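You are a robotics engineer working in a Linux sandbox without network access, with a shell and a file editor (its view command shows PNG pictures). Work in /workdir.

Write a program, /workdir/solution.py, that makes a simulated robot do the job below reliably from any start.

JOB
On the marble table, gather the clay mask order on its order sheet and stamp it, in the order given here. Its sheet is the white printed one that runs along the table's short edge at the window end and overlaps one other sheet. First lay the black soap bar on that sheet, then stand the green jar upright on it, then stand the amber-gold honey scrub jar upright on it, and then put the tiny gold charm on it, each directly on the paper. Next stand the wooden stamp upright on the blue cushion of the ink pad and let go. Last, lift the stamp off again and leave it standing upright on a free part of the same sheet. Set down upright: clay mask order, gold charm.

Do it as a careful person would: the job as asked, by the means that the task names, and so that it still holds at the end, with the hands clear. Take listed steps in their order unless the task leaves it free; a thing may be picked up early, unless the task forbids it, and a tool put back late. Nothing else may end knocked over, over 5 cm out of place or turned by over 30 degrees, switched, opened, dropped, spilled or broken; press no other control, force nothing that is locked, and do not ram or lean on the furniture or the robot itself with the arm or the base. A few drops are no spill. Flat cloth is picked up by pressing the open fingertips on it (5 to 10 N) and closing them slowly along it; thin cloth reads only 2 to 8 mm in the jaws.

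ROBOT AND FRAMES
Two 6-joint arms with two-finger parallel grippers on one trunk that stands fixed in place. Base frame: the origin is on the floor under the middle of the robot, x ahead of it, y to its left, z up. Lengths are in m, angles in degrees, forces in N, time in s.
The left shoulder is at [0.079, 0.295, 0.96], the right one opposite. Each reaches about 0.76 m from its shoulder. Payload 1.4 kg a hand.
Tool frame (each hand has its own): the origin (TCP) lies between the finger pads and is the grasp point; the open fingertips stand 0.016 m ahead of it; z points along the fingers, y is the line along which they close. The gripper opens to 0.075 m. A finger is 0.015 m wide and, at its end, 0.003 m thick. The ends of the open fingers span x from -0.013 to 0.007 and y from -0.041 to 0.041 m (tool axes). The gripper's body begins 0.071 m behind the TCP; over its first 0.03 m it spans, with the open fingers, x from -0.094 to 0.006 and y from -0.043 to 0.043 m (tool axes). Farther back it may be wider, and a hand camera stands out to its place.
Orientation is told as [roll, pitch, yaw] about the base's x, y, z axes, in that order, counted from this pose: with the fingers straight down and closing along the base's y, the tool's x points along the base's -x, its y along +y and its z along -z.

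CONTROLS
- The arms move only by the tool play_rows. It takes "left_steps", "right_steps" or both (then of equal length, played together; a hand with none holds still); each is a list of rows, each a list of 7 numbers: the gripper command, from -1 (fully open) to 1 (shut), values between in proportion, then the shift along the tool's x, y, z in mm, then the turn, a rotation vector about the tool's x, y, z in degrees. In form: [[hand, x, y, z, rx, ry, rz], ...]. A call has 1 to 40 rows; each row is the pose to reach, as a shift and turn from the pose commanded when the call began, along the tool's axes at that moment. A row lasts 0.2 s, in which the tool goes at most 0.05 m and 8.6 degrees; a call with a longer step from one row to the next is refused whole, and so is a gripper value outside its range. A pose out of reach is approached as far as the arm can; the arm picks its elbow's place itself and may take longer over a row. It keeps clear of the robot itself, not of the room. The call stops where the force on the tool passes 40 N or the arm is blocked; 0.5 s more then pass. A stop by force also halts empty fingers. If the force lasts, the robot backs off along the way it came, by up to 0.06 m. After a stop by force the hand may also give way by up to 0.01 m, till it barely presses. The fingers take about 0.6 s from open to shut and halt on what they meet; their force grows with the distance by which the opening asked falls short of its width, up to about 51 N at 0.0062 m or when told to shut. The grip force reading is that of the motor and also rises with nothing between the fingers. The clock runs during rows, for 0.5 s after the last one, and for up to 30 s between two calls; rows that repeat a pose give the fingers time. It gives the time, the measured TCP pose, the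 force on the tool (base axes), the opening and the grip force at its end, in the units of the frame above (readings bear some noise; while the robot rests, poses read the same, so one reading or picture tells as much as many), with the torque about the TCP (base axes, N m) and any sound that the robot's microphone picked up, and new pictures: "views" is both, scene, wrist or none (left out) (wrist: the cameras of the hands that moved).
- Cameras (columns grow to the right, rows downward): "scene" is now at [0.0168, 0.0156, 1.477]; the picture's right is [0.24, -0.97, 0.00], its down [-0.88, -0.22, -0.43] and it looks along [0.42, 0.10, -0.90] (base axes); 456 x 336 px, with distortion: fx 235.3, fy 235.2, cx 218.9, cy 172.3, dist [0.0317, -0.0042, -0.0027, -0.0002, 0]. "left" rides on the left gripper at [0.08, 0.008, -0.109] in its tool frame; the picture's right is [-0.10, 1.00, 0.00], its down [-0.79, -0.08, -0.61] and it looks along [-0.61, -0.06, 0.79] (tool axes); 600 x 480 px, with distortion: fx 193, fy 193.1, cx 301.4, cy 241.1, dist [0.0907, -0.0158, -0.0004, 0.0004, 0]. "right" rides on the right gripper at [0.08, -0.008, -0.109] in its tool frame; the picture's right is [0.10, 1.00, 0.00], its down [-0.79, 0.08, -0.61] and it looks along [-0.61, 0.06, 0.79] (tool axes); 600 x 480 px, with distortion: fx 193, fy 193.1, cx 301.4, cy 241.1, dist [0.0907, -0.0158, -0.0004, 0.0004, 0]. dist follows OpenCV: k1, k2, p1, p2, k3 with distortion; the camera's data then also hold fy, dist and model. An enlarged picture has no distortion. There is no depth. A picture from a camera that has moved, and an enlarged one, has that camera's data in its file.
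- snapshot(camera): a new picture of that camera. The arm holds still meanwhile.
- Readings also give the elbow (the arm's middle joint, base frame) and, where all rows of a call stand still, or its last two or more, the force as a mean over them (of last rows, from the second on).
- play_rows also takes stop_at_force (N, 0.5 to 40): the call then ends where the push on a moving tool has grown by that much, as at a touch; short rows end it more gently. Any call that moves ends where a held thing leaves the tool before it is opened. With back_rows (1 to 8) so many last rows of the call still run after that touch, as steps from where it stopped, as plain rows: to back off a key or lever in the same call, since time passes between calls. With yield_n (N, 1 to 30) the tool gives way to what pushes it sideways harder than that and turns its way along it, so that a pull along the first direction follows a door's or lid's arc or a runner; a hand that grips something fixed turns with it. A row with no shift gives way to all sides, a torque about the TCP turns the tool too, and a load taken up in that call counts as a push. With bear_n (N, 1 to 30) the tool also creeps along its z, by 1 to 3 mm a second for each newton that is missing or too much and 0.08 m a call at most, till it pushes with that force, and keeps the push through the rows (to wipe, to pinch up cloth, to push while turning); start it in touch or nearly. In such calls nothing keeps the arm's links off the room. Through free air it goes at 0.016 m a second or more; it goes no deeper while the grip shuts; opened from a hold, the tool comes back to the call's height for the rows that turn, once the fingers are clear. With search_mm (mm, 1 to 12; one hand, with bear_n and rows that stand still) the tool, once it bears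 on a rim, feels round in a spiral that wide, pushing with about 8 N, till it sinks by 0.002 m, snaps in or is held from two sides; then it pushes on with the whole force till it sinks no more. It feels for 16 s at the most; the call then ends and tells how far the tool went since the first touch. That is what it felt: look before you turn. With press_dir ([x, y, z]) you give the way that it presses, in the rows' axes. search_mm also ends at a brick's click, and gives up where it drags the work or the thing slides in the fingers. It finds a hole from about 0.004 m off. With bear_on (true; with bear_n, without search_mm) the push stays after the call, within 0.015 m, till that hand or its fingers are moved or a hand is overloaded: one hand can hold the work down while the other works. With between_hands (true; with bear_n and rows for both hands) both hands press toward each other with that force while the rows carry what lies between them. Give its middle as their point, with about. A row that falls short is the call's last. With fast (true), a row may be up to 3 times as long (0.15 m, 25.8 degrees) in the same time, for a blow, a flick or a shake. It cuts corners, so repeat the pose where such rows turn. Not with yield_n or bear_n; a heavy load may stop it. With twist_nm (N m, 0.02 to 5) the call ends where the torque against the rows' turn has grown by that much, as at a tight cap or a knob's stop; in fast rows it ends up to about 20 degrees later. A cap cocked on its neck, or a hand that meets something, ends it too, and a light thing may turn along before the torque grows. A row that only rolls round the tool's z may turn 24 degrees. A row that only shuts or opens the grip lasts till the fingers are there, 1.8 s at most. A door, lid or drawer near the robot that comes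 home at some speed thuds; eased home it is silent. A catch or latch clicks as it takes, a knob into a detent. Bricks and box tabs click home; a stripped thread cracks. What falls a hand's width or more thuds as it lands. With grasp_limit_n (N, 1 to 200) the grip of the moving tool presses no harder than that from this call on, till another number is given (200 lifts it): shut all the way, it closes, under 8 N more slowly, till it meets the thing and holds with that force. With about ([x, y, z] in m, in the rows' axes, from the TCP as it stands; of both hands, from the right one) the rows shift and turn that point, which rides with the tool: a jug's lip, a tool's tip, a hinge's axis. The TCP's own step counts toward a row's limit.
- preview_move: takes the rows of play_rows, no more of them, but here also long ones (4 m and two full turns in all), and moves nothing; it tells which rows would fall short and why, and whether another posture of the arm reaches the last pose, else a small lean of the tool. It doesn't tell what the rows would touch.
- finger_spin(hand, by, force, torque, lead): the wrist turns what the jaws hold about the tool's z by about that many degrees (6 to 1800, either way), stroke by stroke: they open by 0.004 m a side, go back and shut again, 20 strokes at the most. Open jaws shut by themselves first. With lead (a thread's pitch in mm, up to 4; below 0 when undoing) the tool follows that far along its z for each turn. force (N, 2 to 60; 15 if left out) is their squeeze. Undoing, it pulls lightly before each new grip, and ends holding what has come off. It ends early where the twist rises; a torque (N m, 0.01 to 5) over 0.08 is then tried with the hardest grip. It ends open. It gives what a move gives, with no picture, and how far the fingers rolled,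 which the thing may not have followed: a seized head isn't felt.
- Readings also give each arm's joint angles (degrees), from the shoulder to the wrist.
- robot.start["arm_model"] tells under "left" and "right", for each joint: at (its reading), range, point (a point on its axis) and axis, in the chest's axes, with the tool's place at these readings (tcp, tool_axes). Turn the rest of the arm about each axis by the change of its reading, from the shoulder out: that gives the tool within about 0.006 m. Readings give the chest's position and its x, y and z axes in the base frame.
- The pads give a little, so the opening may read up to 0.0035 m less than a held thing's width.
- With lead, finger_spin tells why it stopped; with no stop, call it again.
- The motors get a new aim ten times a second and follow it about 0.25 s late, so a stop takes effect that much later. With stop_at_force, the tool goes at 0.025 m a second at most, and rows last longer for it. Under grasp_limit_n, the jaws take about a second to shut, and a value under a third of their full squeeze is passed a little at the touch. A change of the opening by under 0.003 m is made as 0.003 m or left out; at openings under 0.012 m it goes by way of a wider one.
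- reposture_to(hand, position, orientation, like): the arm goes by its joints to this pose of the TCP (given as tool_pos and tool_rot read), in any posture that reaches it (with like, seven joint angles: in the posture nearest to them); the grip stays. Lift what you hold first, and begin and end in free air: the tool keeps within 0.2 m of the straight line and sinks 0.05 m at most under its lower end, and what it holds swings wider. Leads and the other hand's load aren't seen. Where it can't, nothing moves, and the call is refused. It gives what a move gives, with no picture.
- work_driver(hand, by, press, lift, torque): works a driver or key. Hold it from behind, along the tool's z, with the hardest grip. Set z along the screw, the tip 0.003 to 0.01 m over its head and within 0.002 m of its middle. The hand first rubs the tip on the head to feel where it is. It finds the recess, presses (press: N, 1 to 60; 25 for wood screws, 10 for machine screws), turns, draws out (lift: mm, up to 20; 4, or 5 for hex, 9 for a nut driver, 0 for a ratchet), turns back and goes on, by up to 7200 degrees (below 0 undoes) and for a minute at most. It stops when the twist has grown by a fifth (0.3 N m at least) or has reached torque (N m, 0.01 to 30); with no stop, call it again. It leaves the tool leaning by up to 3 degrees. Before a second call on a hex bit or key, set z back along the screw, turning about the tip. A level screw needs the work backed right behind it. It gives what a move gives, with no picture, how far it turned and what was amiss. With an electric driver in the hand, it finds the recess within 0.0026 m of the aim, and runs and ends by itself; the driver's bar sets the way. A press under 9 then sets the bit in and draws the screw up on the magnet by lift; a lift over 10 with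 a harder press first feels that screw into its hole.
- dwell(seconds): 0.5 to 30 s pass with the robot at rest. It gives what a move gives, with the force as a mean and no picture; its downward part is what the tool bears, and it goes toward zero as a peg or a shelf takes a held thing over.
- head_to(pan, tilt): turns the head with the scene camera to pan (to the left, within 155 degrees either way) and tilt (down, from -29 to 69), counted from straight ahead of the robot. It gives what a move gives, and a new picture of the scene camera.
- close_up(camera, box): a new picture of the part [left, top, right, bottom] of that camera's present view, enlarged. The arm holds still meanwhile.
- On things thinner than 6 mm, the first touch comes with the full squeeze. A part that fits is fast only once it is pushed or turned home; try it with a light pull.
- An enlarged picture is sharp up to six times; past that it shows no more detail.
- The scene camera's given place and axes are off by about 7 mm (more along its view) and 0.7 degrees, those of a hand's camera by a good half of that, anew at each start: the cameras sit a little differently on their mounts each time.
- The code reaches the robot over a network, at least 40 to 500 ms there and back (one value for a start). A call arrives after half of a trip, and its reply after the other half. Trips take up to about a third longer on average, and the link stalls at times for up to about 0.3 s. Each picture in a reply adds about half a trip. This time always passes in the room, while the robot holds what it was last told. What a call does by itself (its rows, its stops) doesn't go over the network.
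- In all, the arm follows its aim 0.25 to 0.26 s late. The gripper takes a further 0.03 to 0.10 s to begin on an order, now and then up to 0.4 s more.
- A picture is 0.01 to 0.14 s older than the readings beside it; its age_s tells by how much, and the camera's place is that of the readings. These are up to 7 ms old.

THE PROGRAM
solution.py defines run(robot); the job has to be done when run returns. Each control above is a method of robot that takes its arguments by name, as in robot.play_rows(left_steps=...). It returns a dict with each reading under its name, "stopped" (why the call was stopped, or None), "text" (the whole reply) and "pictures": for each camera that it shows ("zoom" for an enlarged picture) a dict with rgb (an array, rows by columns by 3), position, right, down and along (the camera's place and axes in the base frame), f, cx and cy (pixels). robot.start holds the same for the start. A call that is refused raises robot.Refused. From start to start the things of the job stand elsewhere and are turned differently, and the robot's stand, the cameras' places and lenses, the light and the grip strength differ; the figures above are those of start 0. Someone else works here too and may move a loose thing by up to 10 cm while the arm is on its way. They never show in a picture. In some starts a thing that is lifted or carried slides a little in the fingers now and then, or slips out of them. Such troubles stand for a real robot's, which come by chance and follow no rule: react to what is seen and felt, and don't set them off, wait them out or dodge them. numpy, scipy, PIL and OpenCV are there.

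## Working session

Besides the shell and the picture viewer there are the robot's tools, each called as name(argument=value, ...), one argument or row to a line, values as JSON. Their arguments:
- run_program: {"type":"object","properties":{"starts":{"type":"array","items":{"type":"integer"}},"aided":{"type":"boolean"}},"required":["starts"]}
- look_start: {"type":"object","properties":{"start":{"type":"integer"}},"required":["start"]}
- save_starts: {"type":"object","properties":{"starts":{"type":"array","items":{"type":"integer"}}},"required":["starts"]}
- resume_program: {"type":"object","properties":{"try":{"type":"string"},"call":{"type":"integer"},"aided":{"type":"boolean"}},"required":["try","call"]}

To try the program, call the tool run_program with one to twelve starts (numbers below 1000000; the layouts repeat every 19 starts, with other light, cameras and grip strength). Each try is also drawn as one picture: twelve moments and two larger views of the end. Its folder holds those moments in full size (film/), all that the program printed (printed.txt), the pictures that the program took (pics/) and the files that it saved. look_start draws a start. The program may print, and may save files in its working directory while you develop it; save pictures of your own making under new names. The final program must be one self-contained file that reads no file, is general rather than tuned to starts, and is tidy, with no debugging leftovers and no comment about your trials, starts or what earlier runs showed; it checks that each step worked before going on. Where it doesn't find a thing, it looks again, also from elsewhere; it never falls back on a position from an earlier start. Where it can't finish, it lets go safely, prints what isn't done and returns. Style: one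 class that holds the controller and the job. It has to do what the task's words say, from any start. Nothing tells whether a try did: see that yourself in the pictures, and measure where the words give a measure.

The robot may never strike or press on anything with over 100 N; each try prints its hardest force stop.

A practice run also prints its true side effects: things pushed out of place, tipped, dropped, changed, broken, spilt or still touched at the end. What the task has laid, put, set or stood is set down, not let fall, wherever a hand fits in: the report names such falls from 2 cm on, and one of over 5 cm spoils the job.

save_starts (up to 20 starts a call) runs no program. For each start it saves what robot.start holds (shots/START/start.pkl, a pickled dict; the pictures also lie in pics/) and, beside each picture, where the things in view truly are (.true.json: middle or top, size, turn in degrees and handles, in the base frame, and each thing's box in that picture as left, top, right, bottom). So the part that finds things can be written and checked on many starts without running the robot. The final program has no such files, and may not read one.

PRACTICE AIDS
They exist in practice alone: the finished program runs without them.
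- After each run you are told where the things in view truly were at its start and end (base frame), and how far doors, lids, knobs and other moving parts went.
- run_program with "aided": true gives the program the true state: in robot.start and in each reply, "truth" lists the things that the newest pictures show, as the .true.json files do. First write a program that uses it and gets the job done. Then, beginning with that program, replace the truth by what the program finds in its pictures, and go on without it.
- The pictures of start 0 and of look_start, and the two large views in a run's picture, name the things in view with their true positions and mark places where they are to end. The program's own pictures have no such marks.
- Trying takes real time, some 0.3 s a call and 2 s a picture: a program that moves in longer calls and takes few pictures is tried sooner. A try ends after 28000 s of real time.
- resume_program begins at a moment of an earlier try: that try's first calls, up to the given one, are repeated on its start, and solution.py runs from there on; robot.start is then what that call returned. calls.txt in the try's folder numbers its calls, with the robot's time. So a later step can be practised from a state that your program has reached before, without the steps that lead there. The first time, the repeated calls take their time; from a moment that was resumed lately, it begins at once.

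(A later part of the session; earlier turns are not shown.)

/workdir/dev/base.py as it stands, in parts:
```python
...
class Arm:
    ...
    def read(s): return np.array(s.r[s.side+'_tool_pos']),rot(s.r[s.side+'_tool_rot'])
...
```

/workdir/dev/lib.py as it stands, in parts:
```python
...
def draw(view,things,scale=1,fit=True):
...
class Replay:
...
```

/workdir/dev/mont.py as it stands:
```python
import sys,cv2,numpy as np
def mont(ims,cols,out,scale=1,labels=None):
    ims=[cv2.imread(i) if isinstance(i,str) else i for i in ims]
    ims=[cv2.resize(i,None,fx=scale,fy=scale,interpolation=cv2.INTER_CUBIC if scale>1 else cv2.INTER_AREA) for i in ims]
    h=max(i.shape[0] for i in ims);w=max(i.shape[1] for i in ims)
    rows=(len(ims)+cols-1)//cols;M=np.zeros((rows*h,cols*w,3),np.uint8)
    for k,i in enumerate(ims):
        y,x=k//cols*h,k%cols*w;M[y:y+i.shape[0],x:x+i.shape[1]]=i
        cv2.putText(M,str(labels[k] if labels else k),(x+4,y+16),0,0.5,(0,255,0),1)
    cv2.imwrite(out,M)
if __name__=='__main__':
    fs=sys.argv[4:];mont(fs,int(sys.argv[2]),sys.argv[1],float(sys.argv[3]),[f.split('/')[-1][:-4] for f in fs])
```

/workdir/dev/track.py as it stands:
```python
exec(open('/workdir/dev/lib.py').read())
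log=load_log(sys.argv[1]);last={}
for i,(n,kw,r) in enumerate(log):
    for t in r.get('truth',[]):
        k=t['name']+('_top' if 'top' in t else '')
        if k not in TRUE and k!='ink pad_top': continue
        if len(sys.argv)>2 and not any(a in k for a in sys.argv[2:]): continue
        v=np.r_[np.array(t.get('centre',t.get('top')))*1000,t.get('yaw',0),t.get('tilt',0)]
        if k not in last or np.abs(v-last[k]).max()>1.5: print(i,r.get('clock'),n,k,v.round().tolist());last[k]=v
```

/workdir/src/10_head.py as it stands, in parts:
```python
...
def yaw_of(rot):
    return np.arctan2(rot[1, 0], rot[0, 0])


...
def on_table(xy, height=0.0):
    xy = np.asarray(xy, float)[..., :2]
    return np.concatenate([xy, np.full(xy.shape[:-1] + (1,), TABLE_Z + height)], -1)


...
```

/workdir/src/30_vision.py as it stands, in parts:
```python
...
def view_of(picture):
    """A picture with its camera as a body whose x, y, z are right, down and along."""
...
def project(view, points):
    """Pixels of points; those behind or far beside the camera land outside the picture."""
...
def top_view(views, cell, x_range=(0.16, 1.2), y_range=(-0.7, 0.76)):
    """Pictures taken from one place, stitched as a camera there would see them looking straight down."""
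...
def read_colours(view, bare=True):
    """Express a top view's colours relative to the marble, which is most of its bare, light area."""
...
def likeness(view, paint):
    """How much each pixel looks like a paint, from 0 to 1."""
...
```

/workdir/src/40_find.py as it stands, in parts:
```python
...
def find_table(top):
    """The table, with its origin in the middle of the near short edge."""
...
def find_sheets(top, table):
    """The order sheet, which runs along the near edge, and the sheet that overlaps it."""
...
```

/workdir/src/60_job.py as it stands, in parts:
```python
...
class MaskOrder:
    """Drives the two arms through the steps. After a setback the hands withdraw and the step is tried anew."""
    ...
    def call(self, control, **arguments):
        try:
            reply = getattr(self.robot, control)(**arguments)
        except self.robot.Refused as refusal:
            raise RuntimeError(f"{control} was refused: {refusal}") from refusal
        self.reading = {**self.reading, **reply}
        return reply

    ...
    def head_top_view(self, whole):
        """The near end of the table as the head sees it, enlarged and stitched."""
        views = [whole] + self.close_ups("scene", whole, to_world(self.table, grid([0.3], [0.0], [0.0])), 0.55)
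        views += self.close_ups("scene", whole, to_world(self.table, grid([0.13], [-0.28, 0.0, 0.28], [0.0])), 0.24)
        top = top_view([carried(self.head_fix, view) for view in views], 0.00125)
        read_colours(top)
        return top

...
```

run_program(
  starts=[46,47,48,49,50,51,52,53,54,55,56,57],
  aided=true,
)

```text
start 46: the program ran to its end; ended at 352 s after 186 calls; force stops 0; side effects: none; picture: runs/040_start46/film.png
truly, at the start (base frame, m): soap bar middle [0.711, -0.234, 0.772], turned -50.0 degrees; clay mask order sheet middle [0.599, 0.056, 0.76], its own corners [[0.571, 0.236, 0.76], [0.42, 0.09, 0.76], [0.626, -0.123, 0.76], [0.777, 0.022, 0.76]], 100% lying open; clay mask jar middle [0.495, -0.057, 0.784], turned -135.0 degrees; scrub jar middle [0.431, 0.007, 0.786], turned -135.0 degrees; small gold charm middle [0.556, -0.152, 0.769], turned -60.0 degrees; rubber stamp middle [0.4, 0.296, 0.798], turned 81.0 degrees; ink pad top [0.388, 0.104, 0.774], turned 36.0 degrees; ink pad middle [0.366, 0.133, 0.768], turned 36.0 degrees; jar lid middle [0.431, 0.007, 0.809], turned -135.0 degrees; jar lid middle [0.491, 0.371, 0.807], turned -120.0 degrees; cream jar middle [0.491, 0.371, 0.785], turned -120.0 degrees; jar lid middle [0.495, -0.057, 0.805], turned -135.0 degrees; placemat middle [0.727, 0.364, 0.762], its own corners [[0.643, 0.586, 0.762], [0.579, 0.36, 0.762], [0.655, 0.137, 0.763], [0.852, 0.358, 0.762]], 100% lying open; bath salts order sheet middle [0.75, 0.125, 0.76], its own corners [[0.716, -0.054, 0.76], [0.93, 0.152, 0.76], [0.784, 0.304, 0.76], [0.57, 0.097, 0.76]], 100% lying open
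truly, at the end (base frame, m): soap bar middle [0.623, -0.035, 0.772], turned 39.0 degrees; clay mask order sheet middle [0.599, 0.056, 0.76], its own corners [[0.571, 0.236, 0.76], [0.42, 0.09, 0.76], [0.626, -0.123, 0.76], [0.777, 0.022, 0.76]], 100% lying open; clay mask jar middle [0.508, 0.098, 0.785], turned -138.0 degrees; scrub jar middle [0.571, 0.158, 0.787], turned -109.0 degrees; small gold charm middle [0.56, 0.002, 0.77], turned -57.0 degrees; rubber stamp middle [0.553, 0.04, 0.799], turned 29.0 degrees; ink pad top [0.388, 0.104, 0.774], turned 36.0 degrees; jar lid middle [0.491, 0.371, 0.807], turned -120.0 degrees; cream jar middle [0.491, 0.371, 0.785], turned -120.0 degrees

start 47: the program ran to its end; ended at 357 s after 184 calls; force stops 0; side effects: none; picture: runs/040_start47/film.png
truly, at the start (base frame, m): soap bar middle [0.656, -0.205, 0.772], turned 170.0 degrees; clay mask order sheet middle [0.563, 0.092, 0.76], its own corners [[0.536, 0.272, 0.76], [0.385, 0.126, 0.76], [0.591, -0.088, 0.76], [0.742, 0.058, 0.76]], 100% lying open; clay mask jar middle [0.46, -0.021, 0.784], turned -135.0 degrees; scrub jar middle [0.396, 0.043, 0.786], turned -135.0 degrees; small gold charm middle [0.555, -0.09, 0.769], turned 61.0 degrees; rubber stamp middle [0.367, 0.306, 0.798], turned 80.0 degrees; ink pad top [0.319, 0.156, 0.774], turned 57.0 degrees; ink pad middle [0.289, 0.176, 0.768], turned 57.0 degrees; jar lid middle [0.396, 0.043, 0.809], turned -135.0 degrees; jar lid middle [0.46, -0.021, 0.805], turned -135.0 degrees; jar lid middle [0.456, 0.407, 0.807], turned -120.0 degrees; cream jar middle [0.456, 0.407, 0.785], turned -120.0 degrees
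truly, at the end (base frame, m): soap bar middle [0.587, -0.002, 0.772], turned -129.0 degrees; clay mask order sheet middle [0.559, 0.089, 0.76], its own corners [[0.521, 0.267, 0.76], [0.378, 0.113, 0.76], [0.596, -0.089, 0.76], [0.739, 0.066, 0.76]], 100% lying open; clay mask jar middle [0.521, 0.059, 0.785], turned -125.0 degrees; scrub jar middle [0.52, 0.191, 0.787], turned -109.0 degrees; small gold charm middle [0.424, 0.119, 0.77], turned 73.0 degrees; rubber stamp middle [0.478, 0.109, 0.799], turned 48.0 degrees; ink pad top [0.319, 0.156, 0.774], turned 56.0 degrees; jar lid middle [0.456, 0.407, 0.807], turned -120.0 degrees; cream jar middle [0.456, 0.407, 0.785], turned -120.0 degrees; ink pad middle [0.289, 0.176, 0.768], turned 56.0 degrees

start 48: the program ran to its end; ended at 375 s after 186 calls; force stops 0; side effects: none; picture: runs/040_start48/film.png
truly, at the start (base frame, m): soap bar middle [0.676, -0.276, 0.772], turned -176.0 degrees; clay mask order sheet middle [0.563, 0.021, 0.76], its own corners [[0.536, 0.201, 0.76], [0.385, 0.055, 0.76], [0.591, -0.159, 0.76], [0.742, -0.013, 0.76]], 100% lying open; clay mask jar middle [0.46, -0.092, 0.784], turned -135.0 degrees; scrub jar middle [0.396, -0.028, 0.786], turned -135.0 degrees; rubber stamp middle [0.46, 0.199, 0.798], turned -129.0 degrees; ink pad top [0.268, 0.114, 0.774], turned -98.0 degrees; ink pad middle [0.304, 0.109, 0.768], turned -98.0 degrees; jar lid middle [0.396, -0.028, 0.809], turned -135.0 degrees; jar lid middle [0.46, -0.092, 0.805], turned -135.0 degrees; jar lid middle [0.456, 0.336, 0.807], turned -120.0 degrees; cream jar middle [0.456, 0.336, 0.785], turned -120.0 degrees
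truly, at the end (base frame, m): soap bar middle [0.591, -0.073, 0.772], turned 151.0 degrees; clay mask order sheet middle [0.564, 0.023, 0.76], its own corners [[0.54, 0.203, 0.76], [0.386, 0.06, 0.76], [0.589, -0.157, 0.76], [0.742, -0.014, 0.76]], 100% lying open; clay mask jar middle [0.524, -0.004, 0.785], turned -127.0 degrees; scrub jar middle [0.534, 0.127, 0.787], turned -121.0 degrees; small gold charm middle [0.43, 0.064, 0.77], turned -30.0 degrees; rubber stamp middle [0.475, 0.048, 0.799], turned -92.0 degrees; ink pad top [0.268, 0.114, 0.774], turned -98.0 degrees; jar lid middle [0.456, 0.336, 0.807], turned -120.0 degrees; cream jar middle [0.456, 0.336, 0.785], turned -120.0 degrees

start 49: the program ran to its end; ended at 410 s after 194 calls; force stops 0; side effects: none; picture: runs/040_start49/film.png
truly, at the start (base frame, m): soap bar middle [0.536, -0.241, 0.772], turned 91.0 degrees; clay mask order sheet middle [0.663, 0.016, 0.76], its own corners [[0.771, 0.163, 0.76], [0.561, 0.167, 0.76], [0.555, -0.13, 0.76], [0.765, -0.134, 0.76]], 100% lying open; clay mask jar middle [0.51, 0.01, 0.784], turned 180.0 degrees; scrub jar middle [0.51, 0.1, 0.786], turned 180.0 degrees; small gold charm middle [0.538, -0.113, 0.769], turned 99.0 degrees; rubber stamp middle [0.661, 0.266, 0.798], turned -63.0 degrees; ink pad top [0.502, 0.305, 0.774], turned -76.0 degrees; jar lid middle [0.51, 0.1, 0.809], turned 180.0 degrees; ink pad middle [0.537, 0.314, 0.768], turned -76.0 degrees; jar lid middle [0.51, 0.01, 0.805], turned 180.0 degrees
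truly, at the end (base frame, m): soap bar middle [0.614, -0.067, 0.772], turned 70.0 degrees; clay mask order sheet middle [0.662, 0.015, 0.76], its own corners [[0.771, 0.16, 0.76], [0.561, 0.166, 0.76], [0.553, -0.131, 0.76], [0.763, -0.136, 0.76]], 100% lying open; clay mask jar middle [0.615, 0.029, 0.785], turned 176.0 degrees; scrub jar middle [0.707, 0.112, 0.787], turned 155.0 degrees; small gold charm middle [0.656, 0.137, 0.77], turned 97.0 degrees; rubber stamp middle [0.612, 0.112, 0.799], turned -98.0 degrees; ink pad top [0.504, 0.304, 0.774], turned -75.0 degrees; ink pad middle [0.538, 0.313, 0.768], turned -75.0 degrees
Setback: the soap is not where it was.

start 50: the program ran to its end; ended at 345 s after 186 calls; force stops 0; side effects: none; picture: runs/040_start50/film.png
truly, at the start (base frame, m): soap bar middle [0.712, -0.252, 0.772], turned 60.0 degrees; clay mask order sheet middle [0.599, 0.056, 0.76], its own corners [[0.571, 0.236, 0.76], [0.42, 0.09, 0.76], [0.626, -0.123, 0.76], [0.777, 0.022, 0.76]], 100% lying open; clay mask jar middle [0.495, -0.056, 0.784], turned -135.0 degrees; scrub jar middle [0.431, 0.007, 0.786], turned -135.0 degrees; small gold charm middle [0.576, -0.153, 0.769], turned 102.0 degrees; rubber stamp middle [0.448, 0.255, 0.798], turned -92.0 degrees; ink pad top [0.349, 0.146, 0.774], turned -135.0 degrees; ink pad middle [0.374, 0.12, 0.768], turned -135.0 degrees; jar lid middle [0.431, 0.007, 0.809], turned -135.0 degrees; jar lid middle [0.491, 0.371, 0.807], turned -120.0 degrees; jar lid middle [0.495, -0.056, 0.805], turned -135.0 degrees; cream jar middle [0.491, 0.371, 0.785], turned -120.0 degrees
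truly, at the end (base frame, m): soap bar middle [0.632, -0.051, 0.772], turned 52.0 degrees; clay mask order sheet middle [0.599, 0.056, 0.76], its own corners [[0.571, 0.236, 0.76], [0.42, 0.09, 0.76], [0.626, -0.123, 0.76], [0.777, 0.022, 0.76]], 100% lying open; clay mask jar middle [0.561, 0.032, 0.785], turned -131.0 degrees; scrub jar middle [0.562, 0.15, 0.787], turned -125.0 degrees; small gold charm middle [0.506, 0.117, 0.77], turned 112.0 degrees; rubber stamp middle [0.517, 0.075, 0.799], turned -142.0 degrees; ink pad top [0.349, 0.146, 0.774], turned -135.0 degrees; jar lid middle [0.491, 0.371, 0.807], turned -120.0 degrees; cream jar middle [0.491, 0.371, 0.785], turned -120.0 degrees

start 51: the program ran to its end; ended at 353 s after 185 calls; force stops 0; side effects: none; picture: runs/040_start51/film.png
truly, at the start (base frame, m): soap bar middle [0.638, -0.256, 0.772], turned -93.0 degrees; clay mask order sheet middle [0.563, 0.021, 0.76], its own corners [[0.536, 0.201, 0.76], [0.385, 0.055, 0.76], [0.591, -0.159, 0.76], [0.742, -0.013, 0.76]], 100% lying open; clay mask jar middle [0.46, -0.092, 0.784], turned -135.0 degrees; scrub jar middle [0.396, -0.028, 0.786], turned -135.0 degrees; rubber stamp middle [0.432, 0.158, 0.798], turned -120.0 degrees; ink pad top [0.32, 0.086, 0.774], turned 50.0 degrees; ink pad middle [0.292, 0.109, 0.768], turned 50.0 degrees; jar lid middle [0.396, -0.028, 0.809], turned -135.0 degrees; jar lid middle [0.46, -0.092, 0.805], turned -135.0 degrees; jar lid middle [0.456, 0.336, 0.807], turned -120.0 degrees; cream jar middle [0.456, 0.336, 0.785], turned -120.0 degrees
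truly, at the end (base frame, m): soap bar middle [0.599, -0.081, 0.772], turned -127.0 degrees; clay mask order sheet middle [0.562, 0.02, 0.76], its own corners [[0.535, 0.2, 0.76], [0.383, 0.055, 0.76], [0.589, -0.16, 0.76], [0.74, -0.014, 0.76]], 100% lying open; clay mask jar middle [0.549, -0.035, 0.785], turned -141.0 degrees; scrub jar middle [0.505, 0.098, 0.787], turned -123.0 degrees; small gold charm middle [0.445, 0.041, 0.77], turned 79.0 degrees; rubber stamp middle [0.505, 0.014, 0.799], turned -124.0 degrees; ink pad top [0.32, 0.086, 0.774], turned 50.0 degrees; jar lid middle [0.456, 0.336, 0.807], turned -120.0 degrees; cream jar middle [0.456, 0.336, 0.785], turned -120.0 degrees

start 52: the program ran to its end; ended at 36 s after 32 calls; force stops 0; side effects: none; picture: runs/040_start52/film.png
truly, at the start (base frame, m): soap bar middle [0.69, -0.313, 0.772], turned 134.0 degrees; clay mask order sheet middle [0.599, -0.014, 0.76], its own corners [[0.571, 0.165, 0.76], [0.42, 0.02, 0.76], [0.626, -0.194, 0.76], [0.777, -0.048, 0.76]], 100% lying open; clay mask jar middle [0.495, -0.127, 0.784], turned -135.0 degrees; scrub jar middle [0.431, -0.064, 0.786], turned -135.0 degrees; rubber stamp middle [0.416, 0.25, 0.798], turned 125.0 degrees; ink pad top [0.244, 0.153, 0.774], turned -105.0 degrees; ink pad middle [0.279, 0.144, 0.768], turned -105.0 degrees; jar lid middle [0.431, -0.064, 0.809], turned -135.0 degrees; jar lid middle [0.495, -0.127, 0.805], turned -135.0 degrees; jar lid middle [0.491, 0.301, 0.807], turned -120.0 degrees; cream jar middle [0.491, 0.301, 0.785], turned -120.0 degrees
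truly, at the end (base frame, m): soap bar middle [0.69, -0.313, 0.772], turned 134.0 degrees; clay mask order sheet middle [0.599, -0.014, 0.76], its own corners [[0.571, 0.165, 0.76], [0.42, 0.02, 0.76], [0.626, -0.194, 0.76], [0.777, -0.048, 0.76]], 100% lying open; clay mask jar middle [0.495, -0.127, 0.784], turned -135.0 degrees; scrub jar middle [0.431, -0.064, 0.786], turned -135.0 degrees; small gold charm middle [0.701, -0.18, 0.769], turned 96.0 degrees; rubber stamp middle [0.416, 0.25, 0.798], turned 125.0 degrees; ink pad top [0.244, 0.153, 0.774], turned -105.0 degrees; jar lid middle [0.491, 0.301, 0.807], turned -120.0 degrees; cream jar middle [0.491, 0.301, 0.785], turned -120.0 degrees; ink pad middle [0.279, 0.144, 0.768], turned -105.0 degrees
Giving up: the table with the order sheet is not to be seen.
Not done: the soap onto the order sheet.
Not done: the green jar onto the order sheet.
Not done: the amber jar onto the order sheet.
Not done: the charm onto the order sheet.
Not done: the stamp onto the ink pad.
Not done: the stamp onto the order sheet.

start 53: the program ran to its end; ended at 405 s after 199 calls; force stops 0; side effects: none; picture: runs/040_start53/film.png
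truly, at the start (base frame, m): soap bar middle [0.692, -0.232, 0.772], turned -114.0 degrees; clay mask order sheet middle [0.634, 0.021, 0.76], its own corners [[0.607, 0.201, 0.76], [0.455, 0.055, 0.76], [0.662, -0.159, 0.76], [0.813, -0.013, 0.76]], 100% lying open; clay mask jar middle [0.53, -0.092, 0.784], turned -135.0 degrees; scrub jar middle [0.467, -0.028, 0.786], turned -135.0 degrees; rubber stamp middle [0.448, 0.248, 0.798], turned -1.0 degrees; ink pad top [0.343, 0.102, 0.774], turned -9.0 degrees; ink pad middle [0.349, 0.138, 0.768], turned -9.0 degrees; jar lid middle [0.467, -0.028, 0.809], turned -135.0 degrees; jar lid middle [0.53, -0.092, 0.805], turned -135.0 degrees; jar lid middle [0.527, 0.336, 0.807], turned -120.0 degrees; cream jar middle [0.527, 0.336, 0.785], turned -120.0 degrees
truly, at the end (base frame, m): soap bar middle [0.655, -0.072, 0.772], turned -133.0 degrees; clay mask order sheet middle [0.635, 0.021, 0.76], its own corners [[0.608, 0.201, 0.76], [0.456, 0.056, 0.76], [0.661, -0.159, 0.76], [0.813, -0.014, 0.76]], 100% lying open; clay mask jar middle [0.607, -0.014, 0.785], turned -145.0 degrees; scrub jar middle [0.606, 0.123, 0.787], turned -129.0 degrees; small gold charm middle [0.557, 0.005, 0.77], turned 43.0 degrees; rubber stamp middle [0.546, 0.069, 0.799], turned 2.0 degrees; ink pad top [0.343, 0.102, 0.774], turned -9.0 degrees; jar lid middle [0.527, 0.336, 0.807], turned -120.0 degrees; cream jar middle [0.527, 0.336, 0.785], turned -120.0 degrees

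start 54: the program ran to its end; ended at 349 s after 183 calls; force stops 0; side effects: none; picture: runs/040_start54/film.png
truly, at the start (base frame, m): soap bar middle [0.66, -0.23, 0.772], turned -27.0 degrees; clay mask order sheet middle [0.599, 0.056, 0.76], its own corners [[0.571, 0.236, 0.76], [0.42, 0.09, 0.76], [0.626, -0.123, 0.76], [0.777, 0.022, 0.76]], 100% lying open; clay mask jar middle [0.495, -0.056, 0.784], turned -135.0 degrees; scrub jar middle [0.431, 0.007, 0.786], turned -135.0 degrees; rubber stamp middle [0.438, 0.149, 0.798], turned -132.0 degrees; ink pad top [0.343, 0.278, 0.774], turned -177.0 degrees; jar lid middle [0.431, 0.007, 0.809], turned -135.0 degrees; ink pad middle [0.345, 0.242, 0.768], turned -177.0 degrees; jar lid middle [0.495, -0.056, 0.805], turned -135.0 degrees; jar lid middle [0.491, 0.371, 0.807], turned -120.0 degrees; cream jar middle [0.491, 0.371, 0.785], turned -120.0 degrees
truly, at the end (base frame, m): soap bar middle [0.621, -0.034, 0.772], turned 40.0 degrees; clay mask order sheet middle [0.598, 0.056, 0.76], its own corners [[0.57, 0.236, 0.76], [0.42, 0.089, 0.76], [0.627, -0.123, 0.76], [0.777, 0.023, 0.76]], 100% lying open; clay mask jar middle [0.567, 0.022, 0.785], turned -116.0 degrees; scrub jar middle [0.566, 0.161, 0.787], turned -119.0 degrees; small gold charm middle [0.497, 0.061, 0.77], turned 69.0 degrees; rubber stamp middle [0.522, 0.099, 0.8], turned 176.0 degrees; ink pad top [0.343, 0.278, 0.774], turned -177.0 degrees; jar lid middle [0.491, 0.371, 0.807], turned -120.0 degrees; ink pad middle [0.345, 0.242, 0.768], turned -177.0 degrees; cream jar middle [0.491, 0.371, 0.785], turned -120.0 degrees

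start 55: the program ran to its end; ended at 361 s after 185 calls; force stops 0; side effects: none; picture: runs/040_start55/film.png
truly, at the start (base frame, m): soap bar middle [0.671, -0.217, 0.772], turned 64.0 degrees; clay mask order sheet middle [0.563, 0.092, 0.76], its own corners [[0.536, 0.272, 0.76], [0.385, 0.126, 0.76], [0.591, -0.088, 0.76], [0.742, 0.058, 0.76]], 100% lying open; clay mask jar middle [0.46, -0.021, 0.784], turned -135.0 degrees; scrub jar middle [0.396, 0.043, 0.786], turned -135.0 degrees; small gold charm middle [0.525, -0.097, 0.769], turned 46.0 degrees; rubber stamp middle [0.403, 0.303, 0.798], turned -22.0 degrees; ink pad top [0.283, 0.21, 0.774], turned -46.0 degrees; ink pad middle [0.309, 0.235, 0.768], turned -46.0 degrees; jar lid middle [0.396, 0.043, 0.809], turned -135.0 degrees; jar lid middle [0.456, 0.407, 0.807], turned -120.0 degrees; jar lid middle [0.46, -0.021, 0.805], turned -135.0 degrees; cream jar middle [0.456, 0.407, 0.785], turned -120.0 degrees; bath salts order sheet middle [0.715, 0.16, 0.76], its own corners [[0.68, -0.018, 0.76], [0.894, 0.188, 0.76], [0.749, 0.339, 0.76], [0.535, 0.133, 0.76]], 100% lying open; placemat middle [0.691, 0.399, 0.762], its own corners [[0.608, 0.622, 0.762], [0.544, 0.395, 0.762], [0.62, 0.173, 0.763], [0.817, 0.394, 0.762]], 100% lying open
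truly, at the end (base frame, m): soap bar middle [0.59, 0.002, 0.772], turned 47.0 degrees; clay mask order sheet middle [0.565, 0.095, 0.76], its own corners [[0.541, 0.275, 0.76], [0.387, 0.132, 0.76], [0.589, -0.085, 0.76], [0.743, 0.058, 0.76]], 100% lying open; clay mask jar middle [0.544, 0.049, 0.785], turned -141.0 degrees; scrub jar middle [0.519, 0.182, 0.787], turned -119.0 degrees; rubber stamp middle [0.458, 0.127, 0.799], turned -53.0 degrees; ink pad top [0.283, 0.21, 0.774], turned -46.0 degrees; jar lid middle [0.456, 0.407, 0.807], turned -120.0 degrees; cream jar middle [0.456, 0.407, 0.785], turned -120.0 degrees; ink pad middle [0.309, 0.235, 0.768], turned -46.0 degrees

start 56: the program ran to its end; ended at 736 s after 299 calls; force stops 0; side effects: none; picture: runs/040_start56/film.png
truly, at the start (base frame, m): soap bar middle [0.528, -0.204, 0.772], turned -104.0 degrees; clay mask order sheet middle [0.663, 0.016, 0.76], its own corners [[0.771, 0.163, 0.76], [0.561, 0.167, 0.76], [0.555, -0.13, 0.76], [0.765, -0.134, 0.76]], 100% lying open; clay mask jar middle [0.51, 0.01, 0.784], turned 180.0 degrees; scrub jar middle [0.51, 0.1, 0.786], turned 180.0 degrees; small gold charm middle [0.546, -0.103, 0.769], turned -133.0 degrees; rubber stamp middle [0.661, 0.315, 0.798], turned 21.0 degrees; ink pad top [0.5, 0.292, 0.774], turned -89.0 degrees; jar lid middle [0.51, 0.1, 0.809], turned -180.0 degrees; jar lid middle [0.51, 0.01, 0.805], turned 180.0 degrees; ink pad middle [0.536, 0.293, 0.768], turned -89.0 degrees
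truly, at the end (base frame, m): soap bar middle [0.614, -0.061, 0.772], turned -117.0 degrees; clay mask order sheet middle [0.664, 0.017, 0.76], its own corners [[0.772, 0.163, 0.76], [0.562, 0.167, 0.76], [0.555, -0.13, 0.76], [0.765, -0.134, 0.76]], 100% lying open; clay mask jar middle [0.621, 0.04, 0.785], turned -170.0 degrees; scrub jar middle [0.707, 0.114, 0.787], turned 162.0 degrees; small gold charm middle [0.546, -0.103, 0.769], turned -133.0 degrees; rubber stamp middle [0.661, 0.315, 0.798], turned 21.0 degrees; ink pad top [0.5, 0.292, 0.774], turned -89.0 degrees; ink pad middle [0.536, 0.293, 0.768], turned -89.0 degrees
Setback: the fingers don't get round the charm.
Setback: the fingers don't get round the charm.
Setback: the fingers don't get round the charm.
Setback: the fingers don't get round the charm.
Setback: the fingers don't get round the charm.
Not done: the charm onto the order sheet.
Not done: the stamp onto the ink pad.
Not done: the stamp onto the order sheet.

start 57: the program ran to its end; ended at 347 s after 183 calls; force stops 0; side effects: none; picture: runs/040_start57/film.png
truly, at the start (base frame, m): soap bar middle [0.608, -0.16, 0.772], turned -173.0 degrees; clay mask order sheet middle [0.563, 0.092, 0.76], its own corners [[0.536, 0.272, 0.76], [0.385, 0.126, 0.76], [0.591, -0.088, 0.76], [0.742, 0.058, 0.76]], 100% lying open; clay mask jar middle [0.46, -0.021, 0.784], turned -135.0 degrees; scrub jar middle [0.396, 0.043, 0.786], turned -135.0 degrees; rubber stamp middle [0.45, 0.252, 0.798], turned -35.0 degrees; ink pad top [0.347, 0.137, 0.774], turned 53.0 degrees; ink pad middle [0.318, 0.158, 0.768], turned 53.0 degrees; jar lid middle [0.396, 0.043, 0.809], turned -135.0 degrees; jar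 lid middle [0.456, 0.407, 0.807], turned -120.0 degrees; cream jar middle [0.456, 0.407, 0.785], turned -120.0 degrees; jar lid middle [0.46, -0.021, 0.805], turned -135.0 degrees; bath salts order sheet middle [0.715, 0.16, 0.76], its own corners [[0.68, -0.018, 0.76], [0.894, 0.188, 0.76], [0.749, 0.339, 0.76], [0.535, 0.133, 0.76]], 100% lying open; placemat middle [0.691, 0.399, 0.762], its own corners [[0.608, 0.622, 0.762], [0.544, 0.395, 0.762], [0.62, 0.173, 0.763], [0.817, 0.394, 0.762]], 100% lying open
truly, at the end (base frame, m): soap bar middle [0.479, 0.129, 0.772], turned -170.0 degrees; clay mask order sheet middle [0.564, 0.092, 0.76], its own corners [[0.535, 0.271, 0.76], [0.385, 0.125, 0.76], [0.592, -0.088, 0.76], [0.743, 0.059, 0.76]], 100% lying open; clay mask jar middle [0.54, 0.055, 0.785], turned -131.0 degrees; scrub jar middle [0.548, 0.202, 0.787], turned -109.0 degrees; small gold charm middle [0.622, -0.016, 0.77], turned -178.0 degrees; rubber stamp middle [0.586, 0.008, 0.799], turned -148.0 degrees; ink pad top [0.347, 0.137, 0.774], turned 53.0 degrees; jar lid middle [0.456, 0.407, 0.807], turned -120.0 degrees; cream jar middle [0.456, 0.407, 0.785], turned -120.0 degrees; ink pad middle [0.318, 0.158, 0.768], turned 53.0 degrees
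```

```bash
cd /workdir; grep -A22 "PLAN charm" runs/040_start56/notes.txt | head -42 | cut -c1-170; python3 dev/track.py 040_start55 charm | tail -3; python3 dev/track.py 040_start54 stamp | tail -5;  grep -h mount runs/040*/notes.txt | tr '\n' ' '; ls runs/040_start52/pics | head -30 | tr '\n' ' '
```

```text
[105] PLAN charm left cost 2.2 tilt 45 to [655.46 130.25]
[107]  look 0.84 [0.1 0.1 0.2] [ 2.1  1.1 -2.7] table 0.8/144 order 1.0/139 other 0.8/45 place 0.9/57 green 0.8/93 amber 0.8/54 cream 0.5/63 soap 0.9/90 charm 1.0/15 [0.2
[109]  look 0.86 [-0.1 -0.2  0. ] [ 0.4 -0.2  0.7] table 0.9/140 order 1.0/142 other 0.8/45 place 0.9/59 green 0.8/96 amber 0.8/54 cream 0.6/65 soap 0.9/92 charm 1.0/17 [
[113]   touch 0.007 [  5.1   0.5 107. ] F [5.4, -4.0, 0.4] w 0.0315 0.1
[114]  look 0.85 [-0.  0.  0.] [-0.8  0.6 -1.1] table 0.9/155 order 1.0/151 other 0.7/47 place 0.9/59 green 0.8/95 amber 0.8/57 cream 0.6/59 soap 0.9/94 charm 0.9/16 [0.1
[114]   at charm [  4.2   0.9 105.9] F [5.4, -4.0, 0.4] w 0.0315 0.1
[116]  look 0.87 [-0.  -0.1 -0.2] [-1.6 -2.3  0.3] table 0.9/156 order 1.0/148 other 0.7/53 place 1.0/68 green 0.8/99 amber 0.8/60 cream 0.7/58 soap 0.9/85 charm 0.9/15 [
[120]   touch 0.007 [  2.3   3.5 164.1] F [8.7, -7.9, 1.5] w 0.0315 0.1
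[121]  look 0.88 [ 0.1  0.1 -0.1] [-0.5  0.1 -0.7] table 0.9/166 order 1.0/155 other 0.6/59 place 1.0/75 green 0.8/102 amber 0.8/60 cream 0.8/64 soap 1.0/84 charm 1.0/17 
[121]   at charm [  1.9   3.9 163.4] F [8.7, -7.9, 1.5] w 0.0315 0.1
[123]  look 0.87 [ 0.4  0.4 -0.1] [-0.7 -0.6 -3. ] table 0.9/171 order 1.0/76 other 0.6/72 place 1.0/78 green 0.8/111 amber 0.9/69 cream 0.8/65 soap 1.0/85 [0. 0.]
[127]   touch 0.007 [ -6.9  22.7 233.5] F [3.2, -2.2, 0.4] w 0.0315 0.1
[128]  look 0.85 [-0.4 -0.5  0.2] [1.6 1.  3.7] table 0.9/187 order 1.0/73 other 0.6/78 place 1.0/85 green 0.8/117 amber 0.8/71 cream 0.8/62 soap 1.0/59 stamp 0.8/11 [0. 
[128]   at charm [ -5.3  23.7 237.2] F [3.2, -2.2, 0.4] w 0.0315 0.1
[130]  look 0.84 [-0.1 -0.1 -0.2] [-1.1 -2.1  1. ] table 0.9/173 order 0.9/52 other 0.5/91 place 1.0/90 green 0.9/94 amber 0.8/93 cream 0.8/67 soap 0.9/26 stamp 0.2/4 [0.
[136]   touch 0.007 [-13.8  46.8 297.8] F [6.7, -4.1, 3.6] w 0.0315 0.1
[137]  look 0.84 [0.1 0.1 0.2] [ 0.9  2.1 -0.7] table 0.9/182 order 0.9/44 other 0.6/94 place 1.0/86 green 0.9/103 amber 0.8/88 cream 0.8/60 soap 0.9/27 stamp 0.8/20 [0. 
[137]   at charm [-12.9  48.9 297.1] F [6.7, -4.1, 3.6] w 0.0315 0.1
[137]   the fingers don't get round the charm
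[143] MAP ink p(501,295 1.14 0.7) green(623,45 1.19 0.9) amber(709,120 1.06 0.8) cream(811,323 1.04 0.9) soap(617,-56 1.19 1.0) stamp(660,320 1.01 1.0) charm(550,-99 1.18
[143] PLAN charm left cost 2.1 tilt 45 to [643.43 130.4 ]
[145]  look 0.86 [-0.  -0.8  0.4] [-0.6  0.6  6.9] table 0.8/186 order 1.0/69 other 0.5/48 place 1.0/98 ink p 0.9/224 green 0.8/62 amber 0.9/72 cream 0.9/41 stamp 1.0/42 
[149]  look 0.86 [ 0.3  0.4 -0.2] [ 0.   0.2 -3.4] table 0.9/207 order 1.0/133 other 0.7/59 place 0.8/46 ink p 0.8/249 green 0.8/69 amber 1.0/44 cream 0.9/41 soap 0.9/71 
[153]   touch 0.007 [-48.6 186.3 101.2] F [3.4, -2.4, 0.6] w 0.0315 0.1
[154]  look 0.87 [0.  0.  0.1] [ 0.4  0.4 -0.3] table 0.9/257 order 1.0/112 other 0.8/46 place 0.8/11 ink p 0.9/259 green 0.8/55 amber 0.8/43 cream 0.7/36 soap 1.0/69 sta
[154]   at charm [-48.1 187.  100.9] F [3.4, -2.4, 0.6] w 0.0315 0.1
[156]  look 0.86 [-0. -0. -0.] [-0.3 -0.1  0.6] table 0.9/254 order 1.0/114 other 0.7/59 place 0.4/33 ink p 0.8/272 green 0.8/70 amber 0.8/46 cream 0.9/39 soap 1.0/63 sta
[160]   touch 0.007 [-47.5 186.4 101. ] F [3.8, -1.5, -0.5] w 0.0315 0.1
[161]  look 0.87 [ 0.  0. -0.] [ 0.4 -0.  -0.3] table 0.9/256 order 1.0/112 other 0.8/49 place 0.9/11 ink p 0.9/248 green 0.8/60 amber 0.9/40 cream 0.6/36 soap 1.0/63 sta
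[161]   at charm [-47.1 186.4 100.7] F [3.8, -1.5, -0.5] w 0.0315 0.1
[163]  look 0.85 [-0. -0. -0.] [-0.4 -0.   0.4] table 0.9/254 order 1.0/123 other 0.7/59 place 0.5/33 ink p 0.8/278 green 0.8/69 amber 0.9/44 cream 0.9/38 soap 0.9/65 sta
[167]   touch 0.007 [-49.2 186.1 100.9] F [5.8, -2.2, 0.1] w 0.0315 0.0
[168]  look 0.87 [0.1 0.  0. ] [ 0.3  0.3 -0.6] table 0.9/255 order 1.0/111 other 0.8/48 place 0.7/13 ink p 0.9/255 green 0.8/55 amber 0.8/42 cream 0.7/36 soap 0.9/67 sta
[168]   at charm [-48.8 186.6 100.2] F [5.8, -2.2, 0.1] w 0.0315 0.0
[170]  look 0.86 [-0.1 -0.   0. ] [-0.2 -0.2  0.7] table 0.9/247 order 1.0/116 other 0.7/58 place 0.5/35 ink p 0.8/270 green 0.9/73 amber 0.9/45 cream 0.9/42 soap 1.0/62 
[174]   touch 0.007 [-49.6 186.6  98.8] F [4.7, -2.1, -0.4] w 0.0315 0.2
[175]  look 0.88 [ 0.   0.1 -0. ] [-0.1 -0.2 -0.8] table 0.9/255 order 1.0/108 other 0.8/46 place 0.8/12 ink p 0.9/255 green 0.8/55 amber 0.8/44 cream 0.7/37 soap 1.0/62 
[175]   at charm [-49.6 186.7  98.1] F [4.7, -2.1, -0.4] w 0.0315 0.2
[175]   the fingers don't get round the charm
[182] MAP ink p(501,295 1.14 0.7) green(623,45 1.19 0.8) amber(709,120 1.06 0.8) cream(811,323 1.06 0.9) soap(617,-56 1.19 1.0) stamp(660,320 1.01 0.9) charm(550,-99 1.16
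[182] PLAN charm left cost 2.2 tilt 45 to [655.47 130.26]
[184]  look 0.84 [ 0.  -0.4  0.1] [1.5 0.8 3.8] table 0.8/149 order 0.9/25 place 1.0/88 ink p 0.8/275 cream 0.8/55 stamp 0.9/58 [0. 0.]
120 250.2 play_rows small gold charm [492.0, 68.0, 770.0, 53.0, 4.0]
121 251.9 play_rows small gold charm [494.0, 67.0, 770.0, 53.0, 3.0]
123 254.5 play_rows small gold charm [494.0, 67.0, 770.0, 54.0, 0.0]
170 330.9 play_rows rubber stamp [505.0, 99.0, 807.0, 176.0, 0.0]
171 332.6 play_rows rubber stamp [506.0, 98.0, 799.0, 176.0, 1.0]
172 334.0 play_rows rubber stamp [511.0, 96.0, 799.0, 176.0, 1.0]
173 335.2 play_rows rubber stamp [516.0, 94.0, 799.0, 176.0, 2.0]
174 336.5 play_rows rubber stamp [522.0, 98.0, 800.0, 176.0, 11.0]
[13]   mount [-5.15 -0.73  8.74] after 3 [20]   mount [3.38 2.96 4.61] after 3 [13]   mount [-2.96  2.59 -0.13] after 3 [20]   mount [ 1.7  -2.39  0.59] after 3 [13]   mount [ 1.34 -1.79 -3.11] after 3 [20]   mount [-7.46  4.73 14.26] after 3 [13]   mount [-2.71  1.61  1.06] after 3 [20]   mount [ 2.62 -5.35  1.73] after 3 [13]   mount [-3.17 -5.05  1.12] after 3 [20]   mount [-2.76 -2.3  -0.53] after 3 [13]   mount [-7.64  0.88  7.59] after 3 [20]   mount [-1.9   1.17  1.11] after 3 [13]   mount [ 4.5  -2.81  0.69] after 3 [20]   mount [-0.28  3.82 -1.3 ] after 3 [13]   mount [-2.27 -2.82  2.12] after 3 [20]   mount [-3.83 -1.53  9.51] after 3 [13]   mount [ 3.5  -0.29 -7.59] after 3 [20]   mount [-4.47 -6.55  5.15] after 3 [13]   mount [-6.74  0.73 -1.06] after 3 [20]   mount [ 0.92 -4.3   1.38] after 3 [13]   mount [-5.71  2.47  6.03] after 3 [20]   mount [-1.33  0.65  6.55] after 3 000_left.json 000_left.png 000_right.json 000_right.png 000_scene.json 000_scene.png 004_scene.json 004_scene.png 005_zoom.json 005_zoom.png 006_zoom.json 006_zoom.png 007_zoom.json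 007_zoom.png 008_zoom.json 008_zoom.png 009_scene.json 009_scene.png 010_zoom.json 010_zoom.png 011_zoom.json 011_zoom.png 012_zoom.json 012_zoom.png 013_zoom.json 013_zoom.png 014_scene.json 014_scene.png 015_zoom.json 015_zoom.png 
```

```bash
cd /workdir; cat > /tmp/a.py <<'EOF'
exec(open('/workdir/dev/lib.py').read())
R=Replay('040_start52');J=MaskOrder(R)
R.i=[i for i,l in enumerate(R.log) if l[0]=='head_to'][0]-1
whole = view_of(J.call("head_to", pan=0, tilt=52)["pictures"]["scene"])
rough = top_view([whole], 0.003);read_colours(rough);J.table = find_table(rough);print(J.table.pos,np.degrees(yaw_of(J.table.rot)))
top = J.head_top_view(whole);J.table = find_table(top);print(J.table.pos,np.degrees(yaw_of(J.table.rot)))
J.sheets = find_sheets(top, J.table);print(J.sheets and [(s.pos,np.degrees(yaw_of(s.rot))) for s in J.sheets])
a=draw(top,[J.table]+(J.sheets or []))
b=np.dstack([likeness(top,'paper'),likeness(top,'marble'),0*top.blind])*255
cv2.imwrite('/tmp/a.png',cv2.resize(np.hstack([a,b.astype(np.uint8)]),None,fx=0.55,fy=0.55,interpolation=cv2.INTER_AREA))
for xy in ((0.55,0.05),(0.62,-0.1),(0.75,0.05),(0.4,0.35),(0.7,-0.25)):
    p=project(top,on_table(xy)).astype(int);print(xy,top.rgb[p[1],p[0]],top.colours[p[1]-3:p[1]+3,p[0]-3:p[0]+3].mean((0,1)))
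EOF
python3 /tmp/a.py
```

```text
[ 0.4322 -0.1045  0.76  ] 44.5
[ 0.4296 -0.1043  0.76  ] 45.00000000000001
None
(0.55, 0.05) [255.1253 251.841  251.3896] [0.0394 0.0881 0.0258]
(0.62, -0.1) [253.2341 250.3833 250.1575] [0.0391 0.089  0.0254]
(0.75, 0.05) [255.1253 250.8904 251.3896] [0.0368 0.088  0.0233]
(0.4, 0.35) [255.1002 249.7377 235.5956] [0.014  0.0299 0.0183]
(0.7, -0.25) [223.6425 193.5363 178.842 ] [-0.1603 -0.1055 -0.0908]
```

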